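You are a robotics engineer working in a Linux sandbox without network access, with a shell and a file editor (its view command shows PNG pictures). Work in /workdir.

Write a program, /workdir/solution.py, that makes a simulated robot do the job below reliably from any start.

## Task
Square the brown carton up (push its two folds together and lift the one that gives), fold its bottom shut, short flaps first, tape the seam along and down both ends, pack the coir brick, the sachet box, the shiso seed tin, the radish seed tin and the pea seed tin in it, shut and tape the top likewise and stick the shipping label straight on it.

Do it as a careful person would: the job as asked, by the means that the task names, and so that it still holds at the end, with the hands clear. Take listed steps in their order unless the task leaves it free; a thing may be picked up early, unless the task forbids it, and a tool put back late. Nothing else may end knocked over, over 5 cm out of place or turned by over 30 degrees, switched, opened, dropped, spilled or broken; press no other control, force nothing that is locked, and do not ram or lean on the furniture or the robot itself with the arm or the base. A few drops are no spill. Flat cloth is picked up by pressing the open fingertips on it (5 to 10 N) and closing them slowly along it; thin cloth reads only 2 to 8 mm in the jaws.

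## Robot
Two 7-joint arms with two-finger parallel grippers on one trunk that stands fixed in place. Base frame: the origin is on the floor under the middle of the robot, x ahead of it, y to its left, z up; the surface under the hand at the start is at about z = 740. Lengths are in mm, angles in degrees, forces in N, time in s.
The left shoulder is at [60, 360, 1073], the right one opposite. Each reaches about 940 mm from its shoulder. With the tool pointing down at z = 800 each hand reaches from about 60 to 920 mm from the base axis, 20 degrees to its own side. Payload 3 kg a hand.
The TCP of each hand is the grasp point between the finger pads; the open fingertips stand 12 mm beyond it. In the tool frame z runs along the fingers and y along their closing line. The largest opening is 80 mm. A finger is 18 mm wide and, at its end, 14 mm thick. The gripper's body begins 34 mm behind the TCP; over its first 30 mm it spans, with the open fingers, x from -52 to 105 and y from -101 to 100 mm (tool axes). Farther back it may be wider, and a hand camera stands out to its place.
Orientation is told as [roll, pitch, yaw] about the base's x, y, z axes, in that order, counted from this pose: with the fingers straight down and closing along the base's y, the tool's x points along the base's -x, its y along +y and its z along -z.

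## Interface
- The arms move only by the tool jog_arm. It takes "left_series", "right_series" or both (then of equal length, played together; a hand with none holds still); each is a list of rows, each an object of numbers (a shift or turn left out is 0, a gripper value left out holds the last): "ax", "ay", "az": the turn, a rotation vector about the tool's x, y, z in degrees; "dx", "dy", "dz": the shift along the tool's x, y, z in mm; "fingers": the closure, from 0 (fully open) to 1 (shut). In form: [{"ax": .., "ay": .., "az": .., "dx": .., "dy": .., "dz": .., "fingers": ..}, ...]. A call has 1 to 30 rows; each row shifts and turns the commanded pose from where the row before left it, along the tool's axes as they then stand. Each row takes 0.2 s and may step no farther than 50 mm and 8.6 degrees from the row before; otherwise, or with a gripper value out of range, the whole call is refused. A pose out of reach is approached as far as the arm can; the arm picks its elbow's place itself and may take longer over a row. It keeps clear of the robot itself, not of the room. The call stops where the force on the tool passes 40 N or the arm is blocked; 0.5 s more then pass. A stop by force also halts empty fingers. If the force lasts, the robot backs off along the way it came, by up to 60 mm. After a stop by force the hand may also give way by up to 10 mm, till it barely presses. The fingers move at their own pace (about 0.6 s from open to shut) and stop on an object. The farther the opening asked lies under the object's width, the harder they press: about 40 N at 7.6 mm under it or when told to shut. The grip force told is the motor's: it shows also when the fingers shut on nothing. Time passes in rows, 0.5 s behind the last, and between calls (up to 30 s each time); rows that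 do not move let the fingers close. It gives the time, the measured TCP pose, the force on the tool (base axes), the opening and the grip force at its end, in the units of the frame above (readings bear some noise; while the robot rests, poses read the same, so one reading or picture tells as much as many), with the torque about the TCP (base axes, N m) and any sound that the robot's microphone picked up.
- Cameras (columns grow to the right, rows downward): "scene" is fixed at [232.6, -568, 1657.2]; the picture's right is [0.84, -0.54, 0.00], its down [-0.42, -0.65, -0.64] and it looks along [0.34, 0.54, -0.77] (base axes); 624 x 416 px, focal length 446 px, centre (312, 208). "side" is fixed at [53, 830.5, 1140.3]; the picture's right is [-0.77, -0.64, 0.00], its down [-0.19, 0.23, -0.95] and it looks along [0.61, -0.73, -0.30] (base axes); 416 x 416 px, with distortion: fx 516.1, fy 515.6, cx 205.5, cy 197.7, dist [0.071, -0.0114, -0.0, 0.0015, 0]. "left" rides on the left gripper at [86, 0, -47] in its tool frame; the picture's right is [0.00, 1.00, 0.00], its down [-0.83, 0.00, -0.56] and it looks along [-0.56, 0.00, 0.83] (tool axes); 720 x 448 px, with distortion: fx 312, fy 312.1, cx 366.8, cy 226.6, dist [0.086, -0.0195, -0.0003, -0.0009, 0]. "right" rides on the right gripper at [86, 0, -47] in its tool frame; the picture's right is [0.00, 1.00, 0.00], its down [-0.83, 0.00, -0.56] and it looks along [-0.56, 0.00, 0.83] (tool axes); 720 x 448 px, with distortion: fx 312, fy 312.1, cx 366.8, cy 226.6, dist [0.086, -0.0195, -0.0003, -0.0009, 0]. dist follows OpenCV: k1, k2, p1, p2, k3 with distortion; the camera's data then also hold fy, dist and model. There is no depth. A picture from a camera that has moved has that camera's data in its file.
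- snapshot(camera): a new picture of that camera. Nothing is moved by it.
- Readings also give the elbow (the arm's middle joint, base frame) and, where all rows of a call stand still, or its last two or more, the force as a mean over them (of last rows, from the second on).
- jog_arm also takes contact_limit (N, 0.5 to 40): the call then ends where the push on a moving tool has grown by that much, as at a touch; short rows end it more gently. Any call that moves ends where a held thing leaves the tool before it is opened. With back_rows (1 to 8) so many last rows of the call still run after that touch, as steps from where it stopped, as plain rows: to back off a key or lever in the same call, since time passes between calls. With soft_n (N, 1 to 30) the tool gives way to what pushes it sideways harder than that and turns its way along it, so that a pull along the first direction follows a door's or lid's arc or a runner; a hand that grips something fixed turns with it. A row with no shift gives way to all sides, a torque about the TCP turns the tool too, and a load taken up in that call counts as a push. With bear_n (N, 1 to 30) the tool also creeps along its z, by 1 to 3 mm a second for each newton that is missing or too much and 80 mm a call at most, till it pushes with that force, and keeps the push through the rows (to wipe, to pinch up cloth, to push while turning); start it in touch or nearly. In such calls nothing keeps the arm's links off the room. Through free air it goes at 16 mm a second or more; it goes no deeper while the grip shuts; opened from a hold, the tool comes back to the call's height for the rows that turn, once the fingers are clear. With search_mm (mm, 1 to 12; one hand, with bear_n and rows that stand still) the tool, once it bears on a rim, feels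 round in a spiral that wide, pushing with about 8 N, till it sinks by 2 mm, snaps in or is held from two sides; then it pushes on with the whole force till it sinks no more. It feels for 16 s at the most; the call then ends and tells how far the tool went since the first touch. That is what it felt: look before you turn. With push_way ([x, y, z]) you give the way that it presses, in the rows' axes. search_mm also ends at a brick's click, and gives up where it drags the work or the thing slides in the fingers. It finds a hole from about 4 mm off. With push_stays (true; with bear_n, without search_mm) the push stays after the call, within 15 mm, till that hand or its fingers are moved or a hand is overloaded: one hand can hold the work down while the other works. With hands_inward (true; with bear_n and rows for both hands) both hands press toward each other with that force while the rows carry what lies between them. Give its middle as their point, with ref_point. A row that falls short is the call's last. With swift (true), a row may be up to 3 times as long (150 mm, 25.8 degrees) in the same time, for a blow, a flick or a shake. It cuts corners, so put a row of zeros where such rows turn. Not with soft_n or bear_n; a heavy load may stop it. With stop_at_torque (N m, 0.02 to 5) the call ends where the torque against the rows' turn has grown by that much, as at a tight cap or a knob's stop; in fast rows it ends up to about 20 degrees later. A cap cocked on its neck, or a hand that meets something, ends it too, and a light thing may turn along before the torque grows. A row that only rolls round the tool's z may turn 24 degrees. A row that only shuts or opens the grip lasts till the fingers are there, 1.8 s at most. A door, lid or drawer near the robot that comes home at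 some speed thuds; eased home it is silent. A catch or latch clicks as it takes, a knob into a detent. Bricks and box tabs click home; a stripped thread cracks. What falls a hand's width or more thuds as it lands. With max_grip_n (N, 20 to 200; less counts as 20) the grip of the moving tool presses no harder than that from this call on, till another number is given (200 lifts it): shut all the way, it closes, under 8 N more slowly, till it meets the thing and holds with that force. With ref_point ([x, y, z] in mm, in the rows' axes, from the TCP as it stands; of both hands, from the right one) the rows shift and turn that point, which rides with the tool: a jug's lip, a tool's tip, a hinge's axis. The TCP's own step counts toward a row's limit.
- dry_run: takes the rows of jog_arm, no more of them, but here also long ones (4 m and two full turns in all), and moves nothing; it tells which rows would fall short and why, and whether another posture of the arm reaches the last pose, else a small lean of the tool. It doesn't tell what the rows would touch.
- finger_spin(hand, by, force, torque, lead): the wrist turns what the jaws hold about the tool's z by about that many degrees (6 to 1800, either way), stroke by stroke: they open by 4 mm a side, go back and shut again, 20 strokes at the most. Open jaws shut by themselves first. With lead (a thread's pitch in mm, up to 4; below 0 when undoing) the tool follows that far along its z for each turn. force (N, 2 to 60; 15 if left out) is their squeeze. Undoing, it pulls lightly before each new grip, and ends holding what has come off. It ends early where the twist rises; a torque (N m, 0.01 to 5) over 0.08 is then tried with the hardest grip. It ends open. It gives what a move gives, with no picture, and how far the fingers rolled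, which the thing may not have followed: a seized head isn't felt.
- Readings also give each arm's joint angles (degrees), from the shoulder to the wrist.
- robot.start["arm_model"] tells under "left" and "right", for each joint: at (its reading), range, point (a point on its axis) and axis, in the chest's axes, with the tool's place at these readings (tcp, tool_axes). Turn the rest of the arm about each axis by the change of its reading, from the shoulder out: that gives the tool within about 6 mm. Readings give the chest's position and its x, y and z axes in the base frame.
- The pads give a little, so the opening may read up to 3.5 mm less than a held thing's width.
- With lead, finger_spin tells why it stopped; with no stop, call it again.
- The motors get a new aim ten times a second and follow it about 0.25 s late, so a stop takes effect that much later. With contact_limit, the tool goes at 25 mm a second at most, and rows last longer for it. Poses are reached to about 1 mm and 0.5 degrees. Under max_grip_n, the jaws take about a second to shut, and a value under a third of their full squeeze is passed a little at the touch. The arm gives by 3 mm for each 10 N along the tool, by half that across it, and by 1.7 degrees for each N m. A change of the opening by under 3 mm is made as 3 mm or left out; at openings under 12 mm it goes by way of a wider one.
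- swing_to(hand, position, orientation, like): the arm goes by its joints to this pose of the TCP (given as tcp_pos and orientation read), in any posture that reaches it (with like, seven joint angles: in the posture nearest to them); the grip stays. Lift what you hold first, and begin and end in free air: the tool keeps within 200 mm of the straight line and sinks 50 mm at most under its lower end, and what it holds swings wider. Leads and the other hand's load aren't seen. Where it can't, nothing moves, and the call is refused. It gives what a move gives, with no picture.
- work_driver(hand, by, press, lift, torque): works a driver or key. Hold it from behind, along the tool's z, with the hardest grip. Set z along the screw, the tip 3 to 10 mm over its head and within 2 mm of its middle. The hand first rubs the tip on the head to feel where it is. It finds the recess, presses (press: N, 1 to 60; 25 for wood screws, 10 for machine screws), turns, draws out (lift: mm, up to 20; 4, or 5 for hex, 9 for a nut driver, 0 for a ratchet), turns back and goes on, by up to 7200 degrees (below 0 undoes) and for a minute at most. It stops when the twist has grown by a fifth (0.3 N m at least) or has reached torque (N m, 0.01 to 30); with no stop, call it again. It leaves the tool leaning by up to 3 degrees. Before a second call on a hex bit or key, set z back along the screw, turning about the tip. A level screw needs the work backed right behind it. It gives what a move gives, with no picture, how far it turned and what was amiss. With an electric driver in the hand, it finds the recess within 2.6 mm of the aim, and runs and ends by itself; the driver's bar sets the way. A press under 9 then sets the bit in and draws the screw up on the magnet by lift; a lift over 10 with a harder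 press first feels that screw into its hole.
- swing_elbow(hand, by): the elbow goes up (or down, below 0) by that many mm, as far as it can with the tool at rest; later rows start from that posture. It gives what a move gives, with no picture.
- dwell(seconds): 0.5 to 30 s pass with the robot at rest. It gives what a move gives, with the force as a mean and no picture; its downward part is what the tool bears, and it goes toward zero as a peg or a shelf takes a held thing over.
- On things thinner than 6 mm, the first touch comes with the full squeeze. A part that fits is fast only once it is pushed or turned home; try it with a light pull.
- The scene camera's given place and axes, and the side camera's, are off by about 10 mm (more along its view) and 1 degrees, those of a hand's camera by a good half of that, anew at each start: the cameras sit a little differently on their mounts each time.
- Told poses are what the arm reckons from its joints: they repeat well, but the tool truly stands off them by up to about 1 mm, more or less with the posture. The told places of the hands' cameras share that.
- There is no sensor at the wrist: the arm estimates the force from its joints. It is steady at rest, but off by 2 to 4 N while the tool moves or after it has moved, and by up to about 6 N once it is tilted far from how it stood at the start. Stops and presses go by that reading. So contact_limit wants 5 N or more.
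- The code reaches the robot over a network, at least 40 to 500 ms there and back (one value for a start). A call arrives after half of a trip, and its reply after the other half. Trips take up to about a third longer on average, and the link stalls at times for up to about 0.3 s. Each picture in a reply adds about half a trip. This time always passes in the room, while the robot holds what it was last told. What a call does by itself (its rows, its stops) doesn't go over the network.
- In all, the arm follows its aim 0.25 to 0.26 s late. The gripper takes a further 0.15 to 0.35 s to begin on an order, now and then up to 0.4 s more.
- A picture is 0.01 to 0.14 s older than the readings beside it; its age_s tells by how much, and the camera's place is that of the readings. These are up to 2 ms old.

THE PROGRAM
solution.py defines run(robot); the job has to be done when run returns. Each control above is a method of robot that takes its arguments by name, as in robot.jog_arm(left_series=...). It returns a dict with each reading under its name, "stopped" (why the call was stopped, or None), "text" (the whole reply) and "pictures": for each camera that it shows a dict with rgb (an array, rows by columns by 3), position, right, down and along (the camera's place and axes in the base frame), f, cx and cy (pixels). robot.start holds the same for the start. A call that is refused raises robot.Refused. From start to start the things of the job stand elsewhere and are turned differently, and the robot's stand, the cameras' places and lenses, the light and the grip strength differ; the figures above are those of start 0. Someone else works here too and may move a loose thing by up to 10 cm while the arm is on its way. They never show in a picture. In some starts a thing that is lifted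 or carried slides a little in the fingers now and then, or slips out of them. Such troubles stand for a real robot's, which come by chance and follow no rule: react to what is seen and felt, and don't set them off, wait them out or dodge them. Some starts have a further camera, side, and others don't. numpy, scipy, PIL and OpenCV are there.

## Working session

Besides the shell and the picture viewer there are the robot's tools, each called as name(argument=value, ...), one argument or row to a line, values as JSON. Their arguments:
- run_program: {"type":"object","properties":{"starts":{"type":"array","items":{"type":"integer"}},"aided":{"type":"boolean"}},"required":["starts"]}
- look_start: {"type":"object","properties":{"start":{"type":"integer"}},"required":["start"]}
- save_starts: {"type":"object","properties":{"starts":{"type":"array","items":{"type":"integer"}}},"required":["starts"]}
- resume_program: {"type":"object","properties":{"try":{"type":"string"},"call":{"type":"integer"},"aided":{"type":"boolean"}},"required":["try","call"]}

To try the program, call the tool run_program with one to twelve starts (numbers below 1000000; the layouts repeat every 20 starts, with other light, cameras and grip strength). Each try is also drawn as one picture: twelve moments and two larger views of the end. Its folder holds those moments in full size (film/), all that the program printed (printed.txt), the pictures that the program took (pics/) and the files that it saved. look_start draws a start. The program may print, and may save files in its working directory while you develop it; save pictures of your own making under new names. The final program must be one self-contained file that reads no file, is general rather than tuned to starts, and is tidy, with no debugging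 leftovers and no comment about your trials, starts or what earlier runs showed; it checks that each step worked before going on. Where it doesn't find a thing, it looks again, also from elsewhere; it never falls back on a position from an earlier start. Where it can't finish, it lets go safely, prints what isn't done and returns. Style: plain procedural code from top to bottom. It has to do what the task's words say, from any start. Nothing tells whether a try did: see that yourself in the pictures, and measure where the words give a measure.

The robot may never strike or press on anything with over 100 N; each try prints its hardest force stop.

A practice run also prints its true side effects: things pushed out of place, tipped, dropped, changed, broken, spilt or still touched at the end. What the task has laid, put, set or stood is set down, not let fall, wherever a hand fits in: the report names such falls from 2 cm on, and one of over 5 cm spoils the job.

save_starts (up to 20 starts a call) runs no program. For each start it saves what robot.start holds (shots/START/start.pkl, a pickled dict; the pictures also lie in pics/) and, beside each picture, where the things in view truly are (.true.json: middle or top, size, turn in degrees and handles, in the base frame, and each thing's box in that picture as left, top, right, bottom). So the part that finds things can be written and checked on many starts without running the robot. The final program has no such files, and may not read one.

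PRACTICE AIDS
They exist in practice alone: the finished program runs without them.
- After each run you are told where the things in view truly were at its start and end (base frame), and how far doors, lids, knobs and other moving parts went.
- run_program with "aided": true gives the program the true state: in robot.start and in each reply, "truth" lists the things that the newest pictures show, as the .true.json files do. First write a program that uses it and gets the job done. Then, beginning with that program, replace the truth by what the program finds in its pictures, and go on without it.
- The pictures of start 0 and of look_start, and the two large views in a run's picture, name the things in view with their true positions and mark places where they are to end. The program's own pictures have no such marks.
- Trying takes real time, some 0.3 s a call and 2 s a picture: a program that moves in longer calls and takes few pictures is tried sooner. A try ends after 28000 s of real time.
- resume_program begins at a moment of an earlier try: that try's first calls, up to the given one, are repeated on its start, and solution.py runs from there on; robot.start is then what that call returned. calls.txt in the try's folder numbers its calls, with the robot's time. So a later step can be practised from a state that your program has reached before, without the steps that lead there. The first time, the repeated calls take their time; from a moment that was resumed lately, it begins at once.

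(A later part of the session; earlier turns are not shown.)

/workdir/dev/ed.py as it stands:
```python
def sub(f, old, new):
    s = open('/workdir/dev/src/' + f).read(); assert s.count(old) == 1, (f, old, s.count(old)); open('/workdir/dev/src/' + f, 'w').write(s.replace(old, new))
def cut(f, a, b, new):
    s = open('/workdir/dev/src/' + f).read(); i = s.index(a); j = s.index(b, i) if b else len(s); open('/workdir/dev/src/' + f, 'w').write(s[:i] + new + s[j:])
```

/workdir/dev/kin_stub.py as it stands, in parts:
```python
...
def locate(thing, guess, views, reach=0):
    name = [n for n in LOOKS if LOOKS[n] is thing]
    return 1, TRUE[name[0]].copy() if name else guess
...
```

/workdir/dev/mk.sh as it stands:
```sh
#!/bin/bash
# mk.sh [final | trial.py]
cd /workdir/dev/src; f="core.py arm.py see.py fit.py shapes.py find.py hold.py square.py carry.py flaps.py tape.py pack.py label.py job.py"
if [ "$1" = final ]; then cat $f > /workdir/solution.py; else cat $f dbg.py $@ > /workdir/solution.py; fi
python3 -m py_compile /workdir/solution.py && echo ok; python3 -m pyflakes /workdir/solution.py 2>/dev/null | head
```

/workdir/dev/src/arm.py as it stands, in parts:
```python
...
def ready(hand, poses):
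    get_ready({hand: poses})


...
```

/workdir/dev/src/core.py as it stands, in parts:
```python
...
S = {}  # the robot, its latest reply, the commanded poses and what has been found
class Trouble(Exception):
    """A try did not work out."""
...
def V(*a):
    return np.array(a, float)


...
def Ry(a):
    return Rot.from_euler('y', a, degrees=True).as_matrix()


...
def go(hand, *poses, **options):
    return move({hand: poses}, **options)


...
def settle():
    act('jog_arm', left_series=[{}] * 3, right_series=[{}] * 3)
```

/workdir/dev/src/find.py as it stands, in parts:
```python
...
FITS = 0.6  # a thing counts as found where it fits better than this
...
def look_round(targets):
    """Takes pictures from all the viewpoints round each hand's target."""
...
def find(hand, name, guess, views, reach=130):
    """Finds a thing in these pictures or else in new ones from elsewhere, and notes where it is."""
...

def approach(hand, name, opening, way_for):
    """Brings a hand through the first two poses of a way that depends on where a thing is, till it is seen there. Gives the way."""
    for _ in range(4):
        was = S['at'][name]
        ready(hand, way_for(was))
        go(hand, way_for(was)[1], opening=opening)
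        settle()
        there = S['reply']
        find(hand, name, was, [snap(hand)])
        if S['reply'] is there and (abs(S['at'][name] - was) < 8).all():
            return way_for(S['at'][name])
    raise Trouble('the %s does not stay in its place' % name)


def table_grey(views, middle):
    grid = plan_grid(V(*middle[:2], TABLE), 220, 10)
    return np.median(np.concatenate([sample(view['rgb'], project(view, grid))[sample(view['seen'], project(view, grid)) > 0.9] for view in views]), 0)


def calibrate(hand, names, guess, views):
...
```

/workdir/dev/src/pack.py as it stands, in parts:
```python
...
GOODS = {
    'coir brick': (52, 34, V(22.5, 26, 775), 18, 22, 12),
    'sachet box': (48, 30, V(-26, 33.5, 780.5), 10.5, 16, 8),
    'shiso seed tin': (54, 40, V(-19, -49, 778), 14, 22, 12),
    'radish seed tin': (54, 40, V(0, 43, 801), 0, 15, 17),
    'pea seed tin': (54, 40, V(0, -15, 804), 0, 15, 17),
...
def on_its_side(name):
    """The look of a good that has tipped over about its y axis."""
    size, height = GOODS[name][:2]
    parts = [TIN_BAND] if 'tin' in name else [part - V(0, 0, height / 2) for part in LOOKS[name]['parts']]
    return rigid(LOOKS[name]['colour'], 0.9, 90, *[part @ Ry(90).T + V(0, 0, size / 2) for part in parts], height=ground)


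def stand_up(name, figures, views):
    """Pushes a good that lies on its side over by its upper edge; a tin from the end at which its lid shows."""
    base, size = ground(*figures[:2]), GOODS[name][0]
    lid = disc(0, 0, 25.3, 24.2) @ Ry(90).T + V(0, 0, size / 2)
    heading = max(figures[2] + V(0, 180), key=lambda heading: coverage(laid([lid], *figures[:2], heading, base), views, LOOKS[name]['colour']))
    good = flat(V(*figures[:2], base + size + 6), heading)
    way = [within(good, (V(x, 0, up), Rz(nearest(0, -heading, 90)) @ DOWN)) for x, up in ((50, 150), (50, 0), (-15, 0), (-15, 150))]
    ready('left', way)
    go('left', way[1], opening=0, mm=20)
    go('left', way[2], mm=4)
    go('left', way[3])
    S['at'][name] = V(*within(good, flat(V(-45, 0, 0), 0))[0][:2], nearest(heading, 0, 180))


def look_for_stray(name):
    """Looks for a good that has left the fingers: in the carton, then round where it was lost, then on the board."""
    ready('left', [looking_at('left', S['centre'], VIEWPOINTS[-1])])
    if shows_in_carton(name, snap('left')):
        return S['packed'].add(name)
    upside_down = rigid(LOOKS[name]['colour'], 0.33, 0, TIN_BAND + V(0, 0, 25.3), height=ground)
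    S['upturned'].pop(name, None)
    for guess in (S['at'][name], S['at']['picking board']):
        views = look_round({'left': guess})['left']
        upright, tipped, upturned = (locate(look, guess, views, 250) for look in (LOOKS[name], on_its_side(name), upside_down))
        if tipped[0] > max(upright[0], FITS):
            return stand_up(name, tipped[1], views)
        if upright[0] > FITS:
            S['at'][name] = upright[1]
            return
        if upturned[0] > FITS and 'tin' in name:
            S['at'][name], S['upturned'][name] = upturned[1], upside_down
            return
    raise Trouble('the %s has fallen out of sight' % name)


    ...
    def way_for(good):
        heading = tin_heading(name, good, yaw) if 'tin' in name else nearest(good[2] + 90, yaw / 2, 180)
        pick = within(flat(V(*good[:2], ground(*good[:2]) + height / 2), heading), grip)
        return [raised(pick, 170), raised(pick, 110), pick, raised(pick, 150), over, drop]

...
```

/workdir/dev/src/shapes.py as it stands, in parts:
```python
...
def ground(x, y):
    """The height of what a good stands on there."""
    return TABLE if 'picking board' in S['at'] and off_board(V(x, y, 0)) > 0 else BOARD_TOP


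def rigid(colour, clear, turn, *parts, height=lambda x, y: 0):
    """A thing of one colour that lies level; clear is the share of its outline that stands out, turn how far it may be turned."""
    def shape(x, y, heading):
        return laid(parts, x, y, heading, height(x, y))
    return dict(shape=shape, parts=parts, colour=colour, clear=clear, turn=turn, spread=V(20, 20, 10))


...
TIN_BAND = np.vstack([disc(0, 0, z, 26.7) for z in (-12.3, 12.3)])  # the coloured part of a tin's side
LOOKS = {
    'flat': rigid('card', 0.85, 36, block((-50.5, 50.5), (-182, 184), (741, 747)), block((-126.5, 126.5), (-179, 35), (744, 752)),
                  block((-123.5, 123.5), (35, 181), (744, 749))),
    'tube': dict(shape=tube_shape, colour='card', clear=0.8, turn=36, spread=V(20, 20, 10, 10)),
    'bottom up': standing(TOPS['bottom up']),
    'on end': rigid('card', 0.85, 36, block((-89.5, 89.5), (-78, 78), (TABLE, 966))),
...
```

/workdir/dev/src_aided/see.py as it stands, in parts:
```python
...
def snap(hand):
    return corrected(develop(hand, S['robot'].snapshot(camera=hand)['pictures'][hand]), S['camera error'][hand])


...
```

```bash
cd /workdir/dev; python3 - <<'E'
from ed import *
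sub('pack.py', "return rigid(LOOKS[name]['colour'], 0.9, 90, *[part @ Ry(90)", "return rigid(LOOKS[name]['colour'], 0.7, 90, *[part @ Ry(90)")
cut('pack.py', "    upside_down = rigid(", "    raise Trouble('the %s has fallen", """    looks = {'upright': LOOKS[name], 'on its side': on_its_side(name)}
    if 'tin' in name:
        looks['upturned'] = rigid(LOOKS[name]['colour'], 0.33, 0, TIN_BAND + V(0, 0, 25.3), height=ground)
    S['upturned'].pop(name, None)
    for guess in (S['at'][name], S['at']['picking board']):
        views = look_round({'left': guess})['left']
        fits = {stance: locate(look, guess, views, 250) for stance, look in looks.items()}
        stance = max(fits, key=lambda stance: fits[stance][0] * looks[stance]['clear'])
        quality, figures = fits[stance]
        if quality > FITS:
            S['at'][name] = figures
            if stance == 'on its side':
                stand_up(name, views)
            if stance == 'upturned':
                S['upturned'][name] = looks[stance]
            return
""")
sub('pack.py', "def stand_up(name, figures, views):", "def stand_up(name, views):")
sub('pack.py', "    base, size = ground(*figures[:2]), GOODS[name][0]\n", "    figures = S['at'][name]\n    base, size = ground(*figures[:2]), GOODS[name][0]\n")
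E
cat ed.py; sed -n 22,66p src/pack.py; ./mk.sh t1.py
```

```text
def sub(f, old, new):
    s = open('/workdir/dev/src/' + f).read(); assert s.count(old) == 1, (f, old, s.count(old)); open('/workdir/dev/src/' + f, 'w').write(s.replace(old, new))
def cut(f, a, b, new):
    s = open('/workdir/dev/src/' + f).read(); i = s.index(a); j = s.index(b, i) if b else len(s); open('/workdir/dev/src/' + f, 'w').write(s[:i] + new + s[j:])
def on_its_side(name):
    """The look of a good that has tipped over about its y axis."""
    size, height = GOODS[name][:2]
    parts = [TIN_BAND] if 'tin' in name else [part - V(0, 0, height / 2) for part in LOOKS[name]['parts']]
    return rigid(LOOKS[name]['colour'], 0.7, 90, *[part @ Ry(90).T + V(0, 0, size / 2) for part in parts], height=ground)


def stand_up(name, views):
    """Pushes a good that lies on its side over by its upper edge; a tin from the end at which its lid shows."""
    figures = S['at'][name]
    base, size = ground(*figures[:2]), GOODS[name][0]
    lid = disc(0, 0, 25.3, 24.2) @ Ry(90).T + V(0, 0, size / 2)
    heading = max(figures[2] + V(0, 180), key=lambda heading: coverage(laid([lid], *figures[:2], heading, base), views, LOOKS[name]['colour']))
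    good = flat(V(*figures[:2], base + size + 6), heading)
    way = [within(good, (V(x, 0, up), Rz(nearest(0, -heading, 90)) @ DOWN)) for x, up in ((50, 150), (50, 0), (-15, 0), (-15, 150))]
    ready('left', way)
    go('left', way[1], opening=0, mm=20)
    go('left', way[2], mm=4)
    go('left', way[3])
    S['at'][name] = V(*within(good, flat(V(-45, 0, 0), 0))[0][:2], nearest(heading, 0, 180))


def look_for_stray(name):
    """Looks for a good that has left the fingers: in the carton, then round where it was lost, then on the board."""
    ready('left', [looking_at('left', S['centre'], VIEWPOINTS[-1])])
    if shows_in_carton(name, snap('left')):
        return S['packed'].add(name)
    looks = {'upright': LOOKS[name], 'on its side': on_its_side(name)}
    if 'tin' in name:
        looks['upturned'] = rigid(LOOKS[name]['colour'], 0.33, 0, TIN_BAND + V(0, 0, 25.3), height=ground)
    S['upturned'].pop(name, None)
    for guess in (S['at'][name], S['at']['picking board']):
        views = look_round({'left': guess})['left']
        fits = {stance: locate(look, guess, views, 250) for stance, look in looks.items()}
        stance = max(fits, key=lambda stance: fits[stance][0] * looks[stance]['clear'])
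        quality, figures = fits[stance]
        if quality > FITS:
            S['at'][name] = figures
            if stance == 'on its side':
                stand_up(name, views)
            if stance == 'upturned':
                S['upturned'][name] = looks[stance]
            return
    raise Trouble('the %s has fallen out of sight' % name)

ok
```

resume_program(
  try="095_start30",
  call=516,
  aided=true,
)

```text
start 30: the program ran to its end; ended at 1208 s after 273 calls; force stops 0; side effects: kit shiso was dropped, not set down; shiso seed tin was let fall 6 cm into its place; picture: runs/107_start30/film.png
truly, at the start (base frame, mm): brown carton middle [648.0, 204.0, 742.0], turned -78.0 degrees; coir brick middle [548.0, 431.0, 763.0], turned 103.0 degrees; brown carton inside top [604.0, 195.0, 818.0], turned -78.0 degrees; sachet box middle [686.0, 456.0, 761.0], turned 96.0 degrees; shiso seed tin middle [691.0, 553.0, 766.0], turned 92.0 degrees; radish seed tin middle [600.0, 536.0, 766.0], turned 102.0 degrees; pea seed tin middle [510.0, 520.0, 766.0], turned 112.0 degrees; shipping label middle [700.0, -362.0, 815.0], turned -85.0 degrees; brown carton back bottom flap middle [592.0, 39.0, 751.0], turned to 0.0 degrees (shut 90.0, open 0.0); brown carton right bottom flap middle [603.0, 6.0, 744.0], turned to -0.0 degrees (shut 90.0, open 0.0); brown carton front bottom flap middle [561.0, 186.0, 742.0], turned to 0.0 degrees (shut 90.0, open 0.0); brown carton back wall middle [679.0, 58.0, 751.0], turned to 178.0 degrees (shut 90.0, open 0.0); brown carton left bottom flap middle [557.0, 221.0, 748.0], turned to 0.0 degrees (shut 90.0, open 0.0); red tape gun middle [620.0, -154.0, 769.0], turned 10.0 degrees; brown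 carton left wall middle [640.0, 239.0, 748.0], turned to 2.0 degrees (shut 90.0, open 0.0); brown carton back top flap middle [766.0, 76.0, 751.0], turned to 0.0 degrees (shut 90.0, open 0.0)
truly, at the end (base frame, mm): brown carton middle [539.0, 69.0, 792.0], turned 129.0 degrees; coir brick middle [564.0, 121.0, 763.0], turned 129.0 degrees; brown carton inside top [598.0, 118.0, 748.0], turned 129.0 degrees; sachet box middle [593.0, 74.0, 762.0], turned 129.0 degrees; shiso seed tin middle [592.0, 485.0, 766.0], turned -72.0 degrees; radish seed tin middle [601.0, 538.0, 766.0], turned 102.0 degrees; pea seed tin middle [510.0, 520.0, 766.0], turned 112.0 degrees; shipping label middle [700.0, -362.0, 815.0], turned -85.0 degrees; brown carton left top flap middle [692.0, 4.0, 851.0], turned to -71.7 degrees (shut 90.0, open 0.0); brown carton front top flap middle [512.0, 47.0, 858.0], turned to -67.2 degrees (shut 90.0, open 0.0); brown carton right top flap middle [504.0, 232.0, 851.0], turned to -71.8 degrees (shut 90.0, open 0.0); picking board middle [609.0, 489.0, 743.0], turned 100.0 degrees; red tape gun middle [618.0, -150.0, 769.0], turned 10.0 degrees; brown carton left wall middle [669.0, 32.0, 792.0], turned to 89.7 degrees (shut 90.0, open 0.0); brown carton right wall middle [527.0, 204.0, 792.0], turned to 89.7 degrees (shut 90.0, open 0.0); brown carton back top flap middle [684.0, 189.0, 859.0], turned to -65.6 degrees (shut 90.0, open 0.0)
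truly, parts that move: brown carton back bottom flap turns from 90 (shut) to 0 (open) degrees: 0 at the start, 0 to 90 on the way, 90 at the end; brown carton right bottom flap turns from 90 (shut) to 0 (open) degrees: -0 at the start, -0 to 89.8 on the way, 89.8 at the end; brown carton front bottom flap turns from 90 (shut) to 0 (open) degrees: 0 at the start, 0 to 0 on the way, 0 at the end; brown carton back wall turns from 90 (shut) to 0 (open) degrees: 178 at the start, 90.3 to 178 on the way, 90.3 at the end; brown carton left bottom flap turns from 90 (shut) to 0 (open) degrees: 0 at the start, 0 to 89.8 on the way, 89.8 at the end; brown carton left wall turns from 90 (shut) to 0 (open) degrees: 2 at the start, 2 to 89.7 on the way, 89.7 at the end; brown carton back top flap turns from 90 (shut) to 0 (open) degrees: 0 at the start, -65.6 to 0 on the way, -65.6 at the end; brown carton left top flap turns from 90 (shut) to 0 (open) degrees: -71.7 at the start, -71.7 to -71.7 on the way, -71.7 at the end
```

```bash
cd /workdir/runs/107_start30; cut -c1-250 log.txt; cat printed.txt
```

```text
#6 {'name': 'shiso seed tin', 'centre': [592.0, 485.0, 766.0], 'size': [54.0, 54.0, 40.0], 'yaw': -72.0, 'tilt': 180, 'foot_top_z': [746.0, 786.0]}
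#6 let_go t=862
#9 look_for_stray shiso seed tin t=865
 #12 in carton False [('coir', [25.0, 26.0, 763.0], 5), ('sach', [-29.0, 34.0, 762.0], 7)]
#25 pack shiso seed tin t=887
 #32 carton upright [598.9 118.1 -50.5  -0.  -63.3 -67.3 -71.6 -70.1] true [539.0, 69.0, 792.0] 129.0/90 baT=-66 frT=-67 leT=-72 riT=-72
 #43 found shiso seed tin q 1.18 [592.1 484.6 -90.5] err [ 0.1 -0.4  0. ]
 #53 found shiso seed tin q 1.23 [591.9 484.8 -90.6] err [-0.1 -0.2  0. ]
 #63 found shiso seed tin q 1.23 [592.1 484.5 -90.8] err [ 0.1 -0.5  0. ]
 #73 found shiso seed tin q 1.23 [591.8 484.4 -90.9] err [-0.2 -0.6  0. ]
 #73 TROUBLE the shiso seed tin does not stay in its place [('pack', 1354), ('approach', 670)] L [534.7 450.  996.5] [-1.3  2.   2.6] R [ 580. -112. 1075.] [-0.3  1.6  0.9]
#74 let_go t=952
#76 look_for_stray shiso seed tin t=955
 #79 in carton False [('coir', [24.0, 25.0, 763.0], 5), ('sach', [-30.0, 33.0, 762.0], 7)]
#92 pack shiso seed tin t=977
 #99 carton upright [599.  118.3 -50.5   0.  -63.2 -67.3 -71.9 -70.5] true [539.0, 69.0, 792.0] 129.0/90 baT=-66 frT=-67 leT=-72 riT=-72
 #108 found shiso seed tin q 1.23 [592.1 484.6 -92. ] err [ 0.1 -0.4  0. ]
 #118 found shiso seed tin q 1.23 [592.  484.6 -91.5] err [-0.  -0.4  0. ]
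 #128 found shiso seed tin q 1.18 [592.  484.7 -91.8] err [-0.  -0.3  0. ]
 #138 found shiso seed tin q 1.23 [591.8 484.6 -91.4] err [-0.2 -0.4  0. ]
 #138 TROUBLE the shiso seed tin does not stay in its place [('pack', 1354), ('approach', 670)] L [534.7 450.  996.5] [1.1 2.6 2.2] R [ 578.9 -111.9 1075. ] [-0.2  2.3  0.8]
#139 let_go t=1038
#141 look_for_stray shiso seed tin t=1041
 #144 in carton False [('coir', [24.0, 25.0, 763.0], 5), ('sach', [-30.0, 33.0, 762.0], 7)]
#157 pack shiso seed tin t=1061
 #164 carton upright [598.8 118.3 -50.4   0.  -63.3 -67.3 -71.7 -70.4] true [539.0, 69.0, 792.0] 129.0/90 baT=-66 frT=-67 leT=-72 riT=-72
 #175 found shiso seed tin q 1.23 [591.7 484.7 -90.8] err [-0.3 -0.3  0. ]
 #185 found shiso seed tin q 1.18 [591.8 484.6 -90.4] err [-0.2 -0.4  0. ]
 #195 found shiso seed tin q 1.18 [591.9 484.5 -90.4] err [-0.1 -0.5  0. ]
 #205 found shiso seed tin q 1.18 [591.7 484.8 -90.5] err [-0.3 -0.2  0. ]
 #205 TROUBLE the shiso seed tin does not stay in its place [('pack', 1354), ('approach', 670)] L [534.7 450.  996.5] [1.5 1.5 2.8] R [ 579.  -111.7 1075. ] [-0.1  0.8 -1. ]
#206 let_go t=1123
#208 look_for_stray shiso seed tin t=1126
 #211 in carton False [('coir', [24.0, 25.0, 763.0], 5), ('sach', [-30.0, 33.0, 762.0], 7)]
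#224 pack shiso seed tin t=1146
 #231 carton upright [598.9 118.2 -50.4   0.  -63.2 -67.2 -71.8 -70.4] true [539.0, 69.0, 792.0] 129.0/90 baT=-66 frT=-67 leT=-72 riT=-72
 #240 found shiso seed tin q 1.18 [591.8 484.5 -91.1] err [-0.2 -0.5  0. ]
 #250 found shiso seed tin q 1.18 [592.  484.4 -91.1] err [-0.  -0.6  0. ]
 #260 found shiso seed tin q 1.23 [591.9 484.5 -91.2] err [-0.1 -0.5  0. ]
 #270 found shiso seed tin q 1.18 [591.9 484.5 -90.9] err [-0.1 -0.5  0. ]
 #270 TROUBLE the shiso seed tin does not stay in its place [('pack', 1354), ('approach', 670)] L [534.7 450.  996.5] [1.3 3.5 0.7] R [ 578.8 -111.7 1075. ] [-0.6  1.1  0. ]
#271 let_go t=1205
#273 CRASH   File "solution.py", line 1640, in trial
    pack_goods()
    ~~~~~~~~~~^^
  File "solution.py", line 1380, in pack_goods
    achieve(lambda: name in S['packed'], lambda: get_in(name))
    ~~~~~~~^^^^^^^^^^^^^^^^^^^^^^^^^^^^^^^^^^^^^^^^^^^^^^^^^^^
  File "solution.py", line 838, in achieve
    raise Failure(trouble)
<run_path>.Failure: the shiso seed tin does not stay in its place

#273 END t=1208 cpu 20
```

```bash
cd /workdir/dev; python3 - <<'E'
from ed import *
cut('find.py', "def approach(", "def table_grey", '''def approach(hand, name, opening, way_for):
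    """Brings a hand through the first two poses of a way that depends on where a thing is, till it is seen to stay there. Gives the way."""
    stays = False
    for _ in range(5):
        was = S['at'][name]
        ready(hand, way_for(was))
        go(hand, way_for(was)[1], opening=opening)
        if stays:
            return way_for(was)
        settle()
        there = S['reply']
        find(hand, name, was, [snap(hand)])
        stays = (abs(S['at'][name] - was) < 8).all()
        if stays and S['reply'] is there:
            return way_for(S['at'][name])
    raise Trouble('the %s does not stay in its place' % name)


''')
E
./mk.sh t1.py
```

```text
ok
```

resume_program(
  try="095_start30",
  call=516,
  aided=true,
)

```text
start 30: the program ran to its end; ended at 1295 s after 286 calls; force stops 0; side effects: none; picture: runs/108_start30/film.png
truly, at the start (base frame, mm): brown carton middle [648.0, 204.0, 742.0], turned -78.0 degrees; coir brick middle [548.0, 431.0, 763.0], turned 103.0 degrees; brown carton inside top [604.0, 195.0, 818.0], turned -78.0 degrees; sachet box middle [686.0, 456.0, 761.0], turned 96.0 degrees; shiso seed tin middle [691.0, 553.0, 766.0], turned 92.0 degrees; radish seed tin middle [600.0, 536.0, 766.0], turned 102.0 degrees; pea seed tin middle [510.0, 520.0, 766.0], turned 112.0 degrees; shipping label middle [700.0, -362.0, 815.0], turned -85.0 degrees; brown carton back bottom flap middle [592.0, 39.0, 751.0], turned to 0.0 degrees (shut 90.0, open 0.0); brown carton right bottom flap middle [603.0, 6.0, 744.0], turned to -0.0 degrees (shut 90.0, open 0.0); brown carton front bottom flap middle [561.0, 186.0, 742.0], turned to 0.0 degrees (shut 90.0, open 0.0); brown carton back wall middle [679.0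, 58.0, 751.0], turned to 178.0 degrees (shut 90.0, open 0.0); brown carton left bottom flap middle [557.0, 221.0, 748.0], turned to 0.0 degrees (shut 90.0, open 0.0); red tape gun middle [620.0, -154.0, 769.0], turned 10.0 degrees; brown carton left wall middle [640.0, 239.0, 748.0], turned to 2.0 degrees (shut 90.0, open 0.0); brown carton back top flap middle [766.0, 76.0, 751.0], turned to 0.0 degrees (shut 90.0, open 0.0)
truly, at the end (base frame, mm): brown carton middle [541.0, 70.0, 792.0], turned 130.0 degrees; shiso seed tin middle [650.0, 134.0, 766.0], turned -139.0 degrees; radish seed tin middle [568.0, 92.0, 798.0], turned 47.0 degrees; pea seed tin middle [610.0, 129.0, 803.0], turned 113.0 degrees; shipping label middle [700.0, -362.0, 815.0], turned -85.0 degrees; brown carton front top flap middle [558.0, 84.0, 874.0], turned to 34.8 degrees (shut 90.0, open 0.0); brown carton back top flap middle [640.0, 153.0, 872.0], turned to 39.7 degrees (shut 90.0, open 0.0); brown carton right top flap middle [553.0, 176.0, 839.0], turned to 89.6 degrees (shut 90.0, open 0.0); brown carton left top flap middle [647.0, 63.0, 841.0], turned to 87.8 degrees (shut 90.0, open 0.0); red tape gun middle [618.0, -150.0, 769.0], turned 10.0 degrees; brown carton right wall middle [529.0, 206.0, 792.0], turned to 89.7 degrees (shut 90.0, open 0.0); brown carton left wall middle [672.0, 33.0, 792.0], turned to 89.7 degrees (shut 90.0, open 0.0); brown carton back wall middle [659.0, 169.0, 792.0], turned to 90.3 degrees (shut 90.0, open 0.0); picking board middle [609.0, 489.0, 743.0], turned 100.0 degrees; brown carton back bottom flap middle [630.0, 144.0, 742.0], turned to 90.0 degrees (shut 90.0, open 0.0); label feeder middle [733.0, -360.0, 777.0], turned -85.0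 degrees
truly, parts that move: brown carton back bottom flap turns from 90 (shut) to 0 (open) degrees: 0 at the start, 0 to 90 on the way, 90 at the end; brown carton right bottom flap turns from 90 (shut) to 0 (open) degrees: -0 at the start, -0 to 89.8 on the way, 89.7 at the end; brown carton front bottom flap turns from 90 (shut) to 0 (open) degrees: 0 at the start, 0 to 0 on the way, 0 at the end; brown carton back wall turns from 90 (shut) to 0 (open) degrees: 178 at the start, 90.3 to 178 on the way, 90.3 at the end; brown carton left bottom flap turns from 90 (shut) to 0 (open) degrees: 0 at the start, 0 to 89.8 on the way, 89.7 at the end; brown carton left wall turns from 90 (shut) to 0 (open) degrees: 2 at the start, 2 to 89.7 on the way, 89.7 at the end; brown carton back top flap turns from 90 (shut) to 0 (open) degrees: 0 at the start, -65.6 to 89.9 on the way, 39.7 at the end; brown carton left top flap turns from 90 (shut) to 0 (open) degrees: -71.7 at the start, -71.7 to 151.5 on the way, 87.8 at the end
```

```bash
cd /workdir/runs/108_start30; cut -c1-250 log.txt; cat printed.txt
```

```text
#6 {'name': 'shiso seed tin', 'centre': [593.0, 485.0, 766.0], 'size': [54.0, 54.0, 40.0], 'yaw': -79.0, 'tilt': 180, 'foot_top_z': [746.0, 786.0]}
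#6 let_go t=862
#9 look_for_stray shiso seed tin t=865
 #12 in carton False [('coir', [25.0, 26.0, 763.0], 5), ('sach', [-29.0, 34.0, 762.0], 7)]
#25 pack shiso seed tin t=887
 #32 carton upright [598.8 118.4 -50.4   0.1 -63.4 -67.2 -71.8 -70.5] true [539.0, 69.0, 792.0] 129.0/90 baT=-66 frT=-67 leT=-72 riT=-72
 #45 found shiso seed tin q 1.23 [592.4 484.3 -89.3] err [-0.6 -0.7  0. ]
#65 pack radish seed tin t=946
 #72 carton upright [599.5 118.8 -50.1  -0.  -63.3 -67.4 -71.8 -70.3] true [540.0, 69.0, 792.0] 130.0/90 baT=-66 frT=-67 leT=-72 riT=-72
 #77 found radish seed tin q 1.02 [601.  539.7 -78.5] err [-0.   0.7  0. ]
 #89 {'name': 'radish seed tin', 'centre': [646.0, 469.0, 773.0], 'size': [54.0, 54.0, 40.0], 'yaw': 99.0, 'tilt': 88, 'foot_top_z': [736.0, 809.0]}
 #89 TROUBLE staged [('pack', 1362), ('once', 1641)] L [650. 470. 920.] [1.3 3.4 1.3] R [ 578.8 -111.6 1075. ] [0.  1.  0.7]
#90 let_go t=981
#93 look_for_stray radish seed tin t=984
 #100 in carton False [('coir', [24.0, 25.0, 763.0], 5), ('sach', [-31.0, 33.0, 762.0], 7), ('shis', [-21.0, -47.0, 766.0], 175)]
 #115 stand_up radish seed tin t=1015
#121 pack radish seed tin t=1030
 #128 carton upright [599.5 118.9 -50.1   0.  -63.2 -67.1 -71.8 -70.6] true [540.0, 69.0, 792.0] 130.0/90 baT=-66 frT=-67 leT=-72 riT=-72
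 #133 found radish seed tin q 1.11 [689.  476.6  10. ] err [0.  0.6 0. ]
 #142 ['heard: thud', 'stopped in row 4 (left hand): the held thing left the tool; the commanded pose is now the measured one']
 #142 TROUBLE stopped in row 4 (left hand): the held thing left the tool; the commanded pose is now the measured one [('pack', 1362), ('once', 1642), ('follow', 789), ('go', 181)] L [666.4 400.2 937.9] [-0.2  3.   1.1] R [ 579.5 -111.2 1075. ] [ 0.8 
#143 let_go t=1060
#146 look_for_stray radish seed tin t=1064
 #150 in carton False [('coir', [24.0, 25.0, 763.0], 5), ('sach', [-31.0, 33.0, 762.0], 7), ('shis', [-21.0, -47.0, 766.0], 175)]
 #163 stand_up radish seed tin t=1085
#169 pack radish seed tin t=1100
 #176 carton upright [599.6 118.7 -50.1  -0.  -63.5 -67.2 -72.  -70.3] true [540.0, 69.0, 792.0] 130.0/90 baT=-66 frT=-67 leT=-72 riT=-72
 #181 found radish seed tin q 1.11 [675.6 423.1 -67.5] err [0.6 0.1 0. ]
 #198 in carton True [('coir', [24.0, 25.0, 763.0], 5), ('sach', [-31.0, 33.0, 762.0], 7), ('shis', [-21.0, -47.0, 766.0], 175), ('radi', [-0.0, 43.0, 798.0], 5)]
#198 pack pea seed tin t=1142
 #205 carton upright [599.2 118.8 -50.1  -0.  -63.3 -67.  -71.8 -70.9] true [540.0, 69.0, 792.0] 130.0/90 baT=-66 frT=-67 leT=-72 riT=-72
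 #210 found pea seed tin q 1.08 [510.3 520.1 -67.2] err [0.3 0.1 0. ]
 #227 in carton True [('coir', [24.0, 25.0, 763.0], 5), ('sach', [-31.0, 33.0, 762.0], 7), ('shis', [-21.0, -47.0, 766.0], 175), ('radi', [-1.0, 43.0, 798.0], 5), ('pea ', [1.0, -13.0, 803.0], 8)]
#234 carton upright [599.5 118.6 -50.1   0.  -63.4 -67.3 -72.  -70.6] true [540.0, 69.0, 792.0] 130.0/90 baT=-66 frT=-67 leT=-72 riT=-72
#234 raise_flaps slice(2, 4, None) 8 t=1194
#250 carton upright [599.3 118.1 -50.3  -0.1 -63.4 -67.  -13.7 -12. ] true [540.0, 68.0, 792.0] 130.0/90 baT=-66 frT=-67 leT=-13 riT=-13
#250 fold_short_flaps t=1226
#267 carton upright [599.4 118.4 -50.1  -0.1 -63.1 -67.3  89.5  88.1] true [540.0, 68.0, 792.0] 130.0/90 baT=-66 frT=-67 leT=88 riT=90
#267 raise_flaps slice(0, 2, None) 95 t=1257
#286 carton upright [600.2 119.7 -50.4  -0.2  41.2  35.6  90.   87.5] true [541.0, 70.0, 792.0] 130.0/90 baT=40 frT=35 leT=88 riT=90
#286 END t=1294 cpu 27
```

```bash
cd /workdir/dev; ./mk.sh; nproc
```

```text
ok
2
```

run_program(
  starts=[213,207,204,209],
  aided=true,
)

```text
start 213: the program ran to its end; ended at 403 s after 307 calls; force stops 0; side effects: none; picture: runs/109_start213/film.png
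truly, at the start (base frame, mm): brown carton middle [401.0, 47.0, 742.0], turned -98.0 degrees; coir brick middle [395.0, 397.0, 763.0], turned 34.0 degrees; brown carton inside top [357.0, 53.0, 818.0], turned -98.0 degrees; sachet box middle [468.0, 277.0, 761.0], turned 27.0 degrees; shiso seed tin middle [560.0, 307.0, 766.0], turned 23.0 degrees; radish seed tin middle [512.0, 385.0, 766.0], turned 33.0 degrees; pea seed tin middle [464.0, 464.0, 766.0], turned 43.0 degrees; shipping label middle [487.0, -461.0, 815.0], turned -95.0 degrees; picking board middle [471.0, 361.0, 743.0], turned 31.0 degrees; brown carton front top flap middle [489.0, 34.0, 742.0], turned to 0.0 degrees (shut 90.0, open 0.0); brown carton left top flap middle [491.0, 70.0, 748.0], turned to 0.0 degrees (shut 90.0, open 0.0); brown carton back top flap middle [468.0, -114.0, 751.0], turned to 0.0 degrees (shut 90.0, open 0.0); brown carton left wall middle [407.0, 82.0, 748.0], turned to 2.0 degrees (shut 90.0, open 0.0); brown carton right top flap middle [459.0, -148.0, 744.0], turned to -0.0 degrees (shut 90.0, open 0.0); brown carton back wall middle [380.0, -101.0, 751.0], turned to 178.0 degrees (shut 90.0, open 0.0); brown carton right wall middle [375.0, -136.0, 744.0], turned to 2.0 degrees (shut 90.0, open 0.0)
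truly, at the end (base frame, mm): brown carton middle [401.0, 47.0, 742.0], turned -98.0 degrees; coir brick middle [395.0, 397.0, 763.0], turned 34.0 degrees; brown carton inside top [357.0, 53.0, 818.0], turned -98.0 degrees; sachet box middle [468.0, 277.0, 761.0], turned 27.0 degrees; shiso seed tin middle [560.0, 307.0, 766.0], turned 23.0 degrees; radish seed tin middle [512.0, 385.0, 766.0], turned 33.0 degrees; pea seed tin middle [464.0, 464.0, 766.0], turned 43.0 degrees; shipping label middle [487.0, -461.0, 815.0], turned -95.0 degrees; red tape gun middle [455.0, -300.0, 769.0], turned 10.0 degrees; carton leaflet middle [783.0, -227.0, 873.0], turned -96.0 degrees; brown carton right top flap middle [459.0, -148.0, 744.0], turned to -0.0 degrees (shut 90.0, open 0.0); brown carton back top flap middle [468.0, -114.0, 751.0], turned to 0.0 degrees (shut 90.0, open 0.0); picking board middle [471.0, 361.0, 743.0], turned 31.0 degrees; brown carton left top flap middle [491.0, 70.0, 748.0], turned to 0.0 degrees (shut 90.0, open 0.0); white t-shirt middle [776.0, 180.0, 782.0], its own corners (two of the hem, then the upper outer ends) [[653.0, 178.0, 744.0], [791.0, 200.0, 741.0], [684.0, 54.0, 742.0], [703.0, 242.0, 741.0]], the middle of its top edge [905.0, 150.0, 744.0], 13% lying open; label feeder middle [520.0, -463.0, 777.0], turned -95.0 degrees
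truly, parts that move: brown carton front top flap turns from 90 (shut) to 0 (open) degrees: 0 at the start, 0 to 0 on the way, 0 at the end; brown carton left top flap turns from 90 (shut) to 0 (open) degrees: 0 at the start, 0 to 0 on the way, 0 at the end; brown carton back top flap turns from 90 (shut) to 0 (open) degrees: 0 at the start, 0 to 0 on the way, 0 at the end; brown carton left wall turns from 90 (shut) to 0 (open) degrees: 2 at the start, 2 to 2 on the way, 2 at the end; brown carton right top flap turns from 90 (shut) to 0 (open) degrees: -0 at the start, -0 to -0 on the way, -0 at the end; brown carton back wall turns from 90 (shut) to 0 (open) degrees: 178 at the start, 178 to 178 on the way, 178 at the end; brown carton right wall turns from 90 (shut) to 0 (open) degrees: 2 at the start, 2 to 2 on the way, 2 at the end; brown carton right bottom flap turns from 90 (shut) to 0 (open) degrees: -0 at the start, -0 to -0 on the way, -0 at the end
Stopped, because the carton is not to be seen. Not done: squaring the carton, folding its bottom, taping its bottom, turning it over, packing the goods, folding its top, taping its top, sticking the label on, putting the gun back.

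start 207: the program ran to its end; ended at 174 s after 132 calls; force stops 0; side effects: none; picture: runs/109_start207/film.png
truly, at the start (base frame, mm): brown carton middle [410.0, 105.0, 742.0], turned -90.0 degrees; coir brick middle [385.0, 419.0, 763.0], turned 76.0 degrees; brown carton inside top [365.0, 105.0, 818.0], turned -90.0 degrees; sachet box middle [519.0, 379.0, 761.0], turned 69.0 degrees; shiso seed tin middle [567.0, 463.0, 766.0], turned 65.0 degrees; radish seed tin middle [479.0, 489.0, 766.0], turned 75.0 degrees; pea seed tin middle [391.0, 515.0, 766.0], turned 85.0 degrees; shipping label middle [472.0, -400.0, 815.0], turned -90.0 degrees; picking board middle [465.0, 443.0, 743.0], turned 73.0 degrees; brown carton back wall middle [410.0, -45.0, 751.0], turned to 178.0 degrees (shut 90.0, open 0.0); brown carton left wall middle [410.0, 140.0, 748.0], turned to 2.0 degrees (shut 90.0, open 0.0); brown carton back bottom flap middle [321.0, -45.0, 751.0], turned to 0.0 degrees (shut 90.0, open 0.0); brown carton back top flap middle [499.0, -45.0, 751.0], turned to 0.0 degrees (shut 90.0, open 0.0); brown carton front bottom flap middle [321.0, 105.0, 742.0], turned to 0.0 degrees (shut 90.0, open 0.0); brown carton front top flap middle [499.0, 105.0, 742.0], turned to 0.0 degrees (shut 90.0, open 0.0); brown carton left bottom flap middle [325.0, 140.0, 748.0], turned to 0.0 degrees (shut 90.0, open 0.0)
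truly, at the end (base frame, mm): brown carton middle [410.0, 105.0, 742.0], turned -90.0 degrees; coir brick middle [385.0, 419.0, 763.0], turned 76.0 degrees; brown carton inside top [365.0, 105.0, 818.0], turned -90.0 degrees; sachet box middle [519.0, 379.0, 761.0], turned 69.0 degrees; shiso seed tin middle [567.0, 463.0, 766.0], turned 65.0 degrees; radish seed tin middle [479.0, 489.0, 766.0], turned 75.0 degrees; pea seed tin middle [391.0, 515.0, 766.0], turned 85.0 degrees; shipping label middle [472.0, -400.0, 815.0], turned -90.0 degrees; label feeder middle [505.0, -400.0, 777.0], turned -90.0 degrees; red tape gun middle [455.0, -250.0, 769.0], turned 10.0 degrees; picking board middle [465.0, 443.0, 743.0], turned 73.0 degrees; rubber band packet middle [755.0, -565.0, 757.0], turned -86.0 degrees; carton leaflet middle [735.0, -190.0, 873.0], turned -90.0 degrees; spare tape roll middle [857.0, -551.0, 812.0], turned 130.0 degrees; brown carton left top flap middle [495.0, 140.0, 748.0], turned to 0.0 degrees (shut 90.0, open 0.0); brown carton left wall middle [410.0, 140.0, 748.0], turned to 2.0 degrees (shut 90.0, open 0.0)
truly, parts that move: brown carton back wall turns from 90 (shut) to 0 (open) degrees: 178 at the start, 178 to 178 on the way, 178 at the end; brown carton left wall turns from 90 (shut) to 0 (open) degrees: 2 at the start, 2 to 2 on the way, 2 at the end; brown carton back bottom flap turns from 90 (shut) to 0 (open) degrees: 0 at the start, 0 to 0 on the way, 0 at the end; brown carton back top flap turns from 90 (shut) to 0 (open) degrees: 0 at the start, 0 to 0 on the way, 0 at the end; brown carton front bottom flap turns from 90 (shut) to 0 (open) degrees: 0 at the start, 0 to 0 on the way, 0 at the end; brown carton front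 top flap turns from 90 (shut) to 0 (open) degrees: 0 at the start, 0 to 0 on the way, 0 at the end; brown carton left bottom flap turns from 90 (shut) to 0 (open) degrees: 0 at the start, 0 to 0 on the way, 0 at the end; brown carton left top flap turns from 90 (shut) to 0 (open) degrees: 0 at the start, 0 to 0 on the way, 0 at the end
Stopped, because the label is not to be seen. Not done: squaring the carton, folding its bottom, taping its bottom, turning it over, packing the goods, folding its top, taping its top, sticking the label on, putting the gun back.

start 204: the program ran to its end; ended at 1659 s after 982 calls; force stops 0; side effects: none; picture: runs/109_start204/film.png
truly, at the start (base frame, mm): brown carton middle [483.0, 106.0, 742.0], turned -70.0 degrees; coir brick middle [494.0, 349.0, 763.0], turned 177.0 degrees; brown carton inside top [441.0, 91.0, 818.0], turned -70.0 degrees; sachet box middle [509.0, 488.0, 761.0], turned 170.0 degrees; shiso seed tin middle [417.0, 520.0, 766.0], turned 166.0 degrees; radish seed tin middle [408.0, 428.0, 766.0], turned 176.0 degrees; pea seed tin middle [398.0, 337.0, 766.0], turned -174.0 degrees; shipping label middle [533.0, -408.0, 815.0], turned -92.0 degrees; picking board middle [455.0, 423.0, 743.0], turned 174.0 degrees; brown carton back top flap middle [617.0, -6.0, 751.0], turned to 0.0 degrees (shut 90.0, open 0.0); brown carton back wall middle [533.0, -35.0, 751.0], turned to 178.0 degrees (shut 90.0, open 0.0); brown carton right top flap middle [625.0, -40.0, 744.0], turned to -0.0 degrees (shut 90.0, open 0.0); brown carton front top flap middle [566.0, 136.0, 742.0], turned to 0.0 degrees (shut 90.0, open 0.0); brown carton left top flap middle [551.0, 167.0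, 748.0], turned to 0.0 degrees (shut 90.0, open 0.0); brown carton left wall middle [471.0, 139.0, 748.0], turned to 2.0 degrees (shut 90.0, open 0.0); brown carton back bottom flap middle [449.0, -65.0, 751.0], turned to 0.0 degrees (shut 90.0, open 0.0)
truly, at the end (base frame, mm): brown carton middle [512.0, 93.0, 792.0], turned 30.0 degrees; coir brick middle [561.0, 60.0, 763.0], turned 30.0 degrees; brown carton inside top [550.0, 27.0, 748.0], turned 30.0 degrees; sachet box middle [507.0, 39.0, 762.0], turned 31.0 degrees; shiso seed tin middle [555.0, -27.0, 766.0], turned 4.0 degrees; radish seed tin middle [529.0, 64.0, 798.0], turned 76.0 degrees; pea seed tin middle [555.0, 16.0, 803.0], turned 89.0 degrees; shipping label middle [570.0, -1.0, 845.0], turned -59.0 degrees; brown carton front top flap middle [531.0, 60.0, 843.0], turned to 90.2 degrees (shut 90.0, open 0.0); brown carton back top flap middle [571.0, -6.0, 843.0], turned to 90.2 degrees (shut 90.0, open 0.0); brown carton left top flap middle [487.0, -9.0, 839.0], turned to 89.9 degrees (shut 90.0, open 0.0); red tape gun middle [469.0, -248.0, 769.0], turned 12.0 degrees; brown carton right top flap middle [615.0, 64.0, 839.0], turned to 89.9 degrees (shut 90.0, open 0.0); brown carton back wall middle [590.0, -39.0, 792.0], turned to 90.9 degrees (shut 90.0, open 0.0); brown carton left wall middle [454.0, -29.0, 792.0], turned to 89.1 degrees (shut 90.0, open 0.0); brown carton right wall middle [648.0, 83.0, 792.0], turned to 89.1 degrees (shut 90.0, open 0.0)
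truly, parts that move: brown carton back top flap turns from 90 (shut) to 0 (open) degrees: 0 at the start, -117.9 to 90.3 on the way, 90.2 at the end; brown carton back wall turns from 90 (shut) to 0 (open) degrees: 178 at the start, 45 to 178 on the way, 90.9 at the end; brown carton right top flap turns from 90 (shut) to 0 (open) degrees: -0 at the start, -127 to 151.8 on the way, 89.9 at the end; brown carton front top flap turns from 90 (shut) to 0 (open) degrees: 0 at the start, -115.9 to 90.3 on the way, 90.2 at the end; brown carton left top flap turns from 90 (shut) to 0 (open) degrees: 0 at the start, -126.4 to 151.2 on the way, 89.9 at the end; brown carton left wall turns from 90 (shut) to 0 (open) degrees: 2 at the start, 2 to 135 on the way, 89.1 at the end; brown carton back bottom flap turns from 90 (shut) to 0 (open) degrees: 0 at the start, -89.1 to 90.3 on the way, 90 at the end; brown carton right bottom flap turns from 90 (shut) to 0 (open) degrees: -0 at the start, -0 to 151.5 on the way, 89.7 at the end
The carton is packed, taped and labelled.

start 209: the program ran to its end; ended at 570 s after 378 calls; force stops 0; side effects: none; picture: runs/109_start209/film.png
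truly, at the start (base frame, mm): brown carton middle [460.0, -45.0, 742.0], turned -90.0 degrees; coir brick middle [443.0, 349.0, 763.0], turned 25.0 degrees; brown carton inside top [415.0, -45.0, 818.0], turned -90.0 degrees; sachet box middle [496.0, 220.0, 761.0], turned 18.0 degrees; shiso seed tin middle [591.0, 235.0, 766.0], turned 14.0 degrees; radish seed tin middle [556.0, 320.0, 766.0], turned 24.0 degrees; pea seed tin middle [521.0, 406.0, 766.0], turned 34.0 degrees; shipping label middle [522.0, -550.0, 815.0], turned -90.0 degrees; picking board middle [512.0, 302.0, 743.0], turned 22.0 degrees; brown carton back top flap middle [549.0, -195.0, 751.0], turned to 0.0 degrees (shut 90.0, open 0.0); brown carton front top flap middle [549.0, -45.0, 742.0], turned to 0.0 degrees (shut 90.0, open 0.0); brown carton back wall middle [460.0, -195.0, 751.0], turned to 178.0 degrees (shut 90.0, open 0.0); brown carton left top flap middle [545.0, -10.0, 748.0], turned to 0.0 degrees (shut 90.0, open 0.0); brown carton left wall middle [460.0, -10.0, 748.0], turned to 2.0 degrees (shut 90.0, open 0.0); brown carton right wall middle [460.0, -230.0, 744.0], turned to 2.0 degrees (shut 90.0, open 0.0); brown carton back bottom flap middle [371.0, -195.0, 751.0], turned to 0.0 degrees (shut 90.0, open 0.0)
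truly, at the end (base frame, mm): brown carton middle [501.0, -49.0, 866.0], turned -143.0 degrees; coir brick middle [443.0, 349.0, 763.0], turned 25.0 degrees; brown carton inside top [548.0, -110.0, 911.0], turned -143.0 degrees; sachet box middle [496.0, 220.0, 761.0], turned 18.0 degrees; shiso seed tin middle [591.0, 235.0, 766.0], turned 14.0 degrees; radish seed tin middle [556.0, 320.0, 766.0], turned 24.0 degrees; pea seed tin middle [521.0, 406.0, 766.0], turned 34.0 degrees; shipping label middle [522.0, -550.0, 815.0], turned -90.0 degrees; brown carton left bottom flap middle [605.0, -65.0, 913.0], turned to 90.0 degrees (shut 90.0, open 0.0); brown carton back bottom flap middle [569.0, -142.0, 917.0], turned to 90.2 degrees (shut 90.0, open 0.0); brown carton right bottom flap middle [489.0, -156.0, 913.0], turned to 90.0 degrees (shut 90.0, open 0.0); brown carton front bottom flap middle [524.0, -79.0, 917.0], turned to 90.3 degrees (shut 90.0, open 0.0); brown carton back wall middle [593.0, -172.0, 866.0], turned to 91.0 degrees (shut 90.0, open 0.0); brown carton left wall middle [636.0, -43.0, 866.0], turned to 89.0 degrees (shut 90.0, open 0.0); brown carton right wall middle [458.0, -178.0, 866.0], turned to 89.0 degrees (shut 90.0, open 0.0); red tape gun middle [494.0, -386.0, 769.0], turned 2.0 degrees
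truly, parts that move: brown carton back top flap turns from 90 (shut) to 0 (open) degrees: 0 at the start, -0.1 to 1.2 on the way, 1 at the end; brown carton front top flap turns from 90 (shut) to 0 (open) degrees: 0 at the start, 0 to 0.9 on the way, 0.3 at the end; brown carton back wall turns from 90 (shut) to 0 (open) degrees: 178 at the start, 45 to 178 on the way, 91 at the end; brown carton left top flap turns from 90 (shut) to 0 (open) degrees: 0 at the start, 0 to 0 on the way, 0 at the end; brown carton left wall turns from 90 (shut) to 0 (open) degrees: 2 at the start, 2 to 135 on the way, 89 at the end; brown carton right wall turns from 90 (shut) to 0 (open) degrees: 2 at the start, 2 to 135 on the way, 89 at the end; brown carton back bottom flap turns from 90 (shut) to 0 (open) degrees: 0 at the start, -88.8 to 90.3 on the way, 90.2 at the end; brown carton right bottom flap turns from 90 (shut) to 0 (open) degrees: -0 at the start, -0 to 150 on the way, 90 at the end
Stopped, because the carton is not to be seen. Not done: taping its bottom, turning it over, packing the goods, folding its top, taping its top, sticking the label on, putting the gun back.
```

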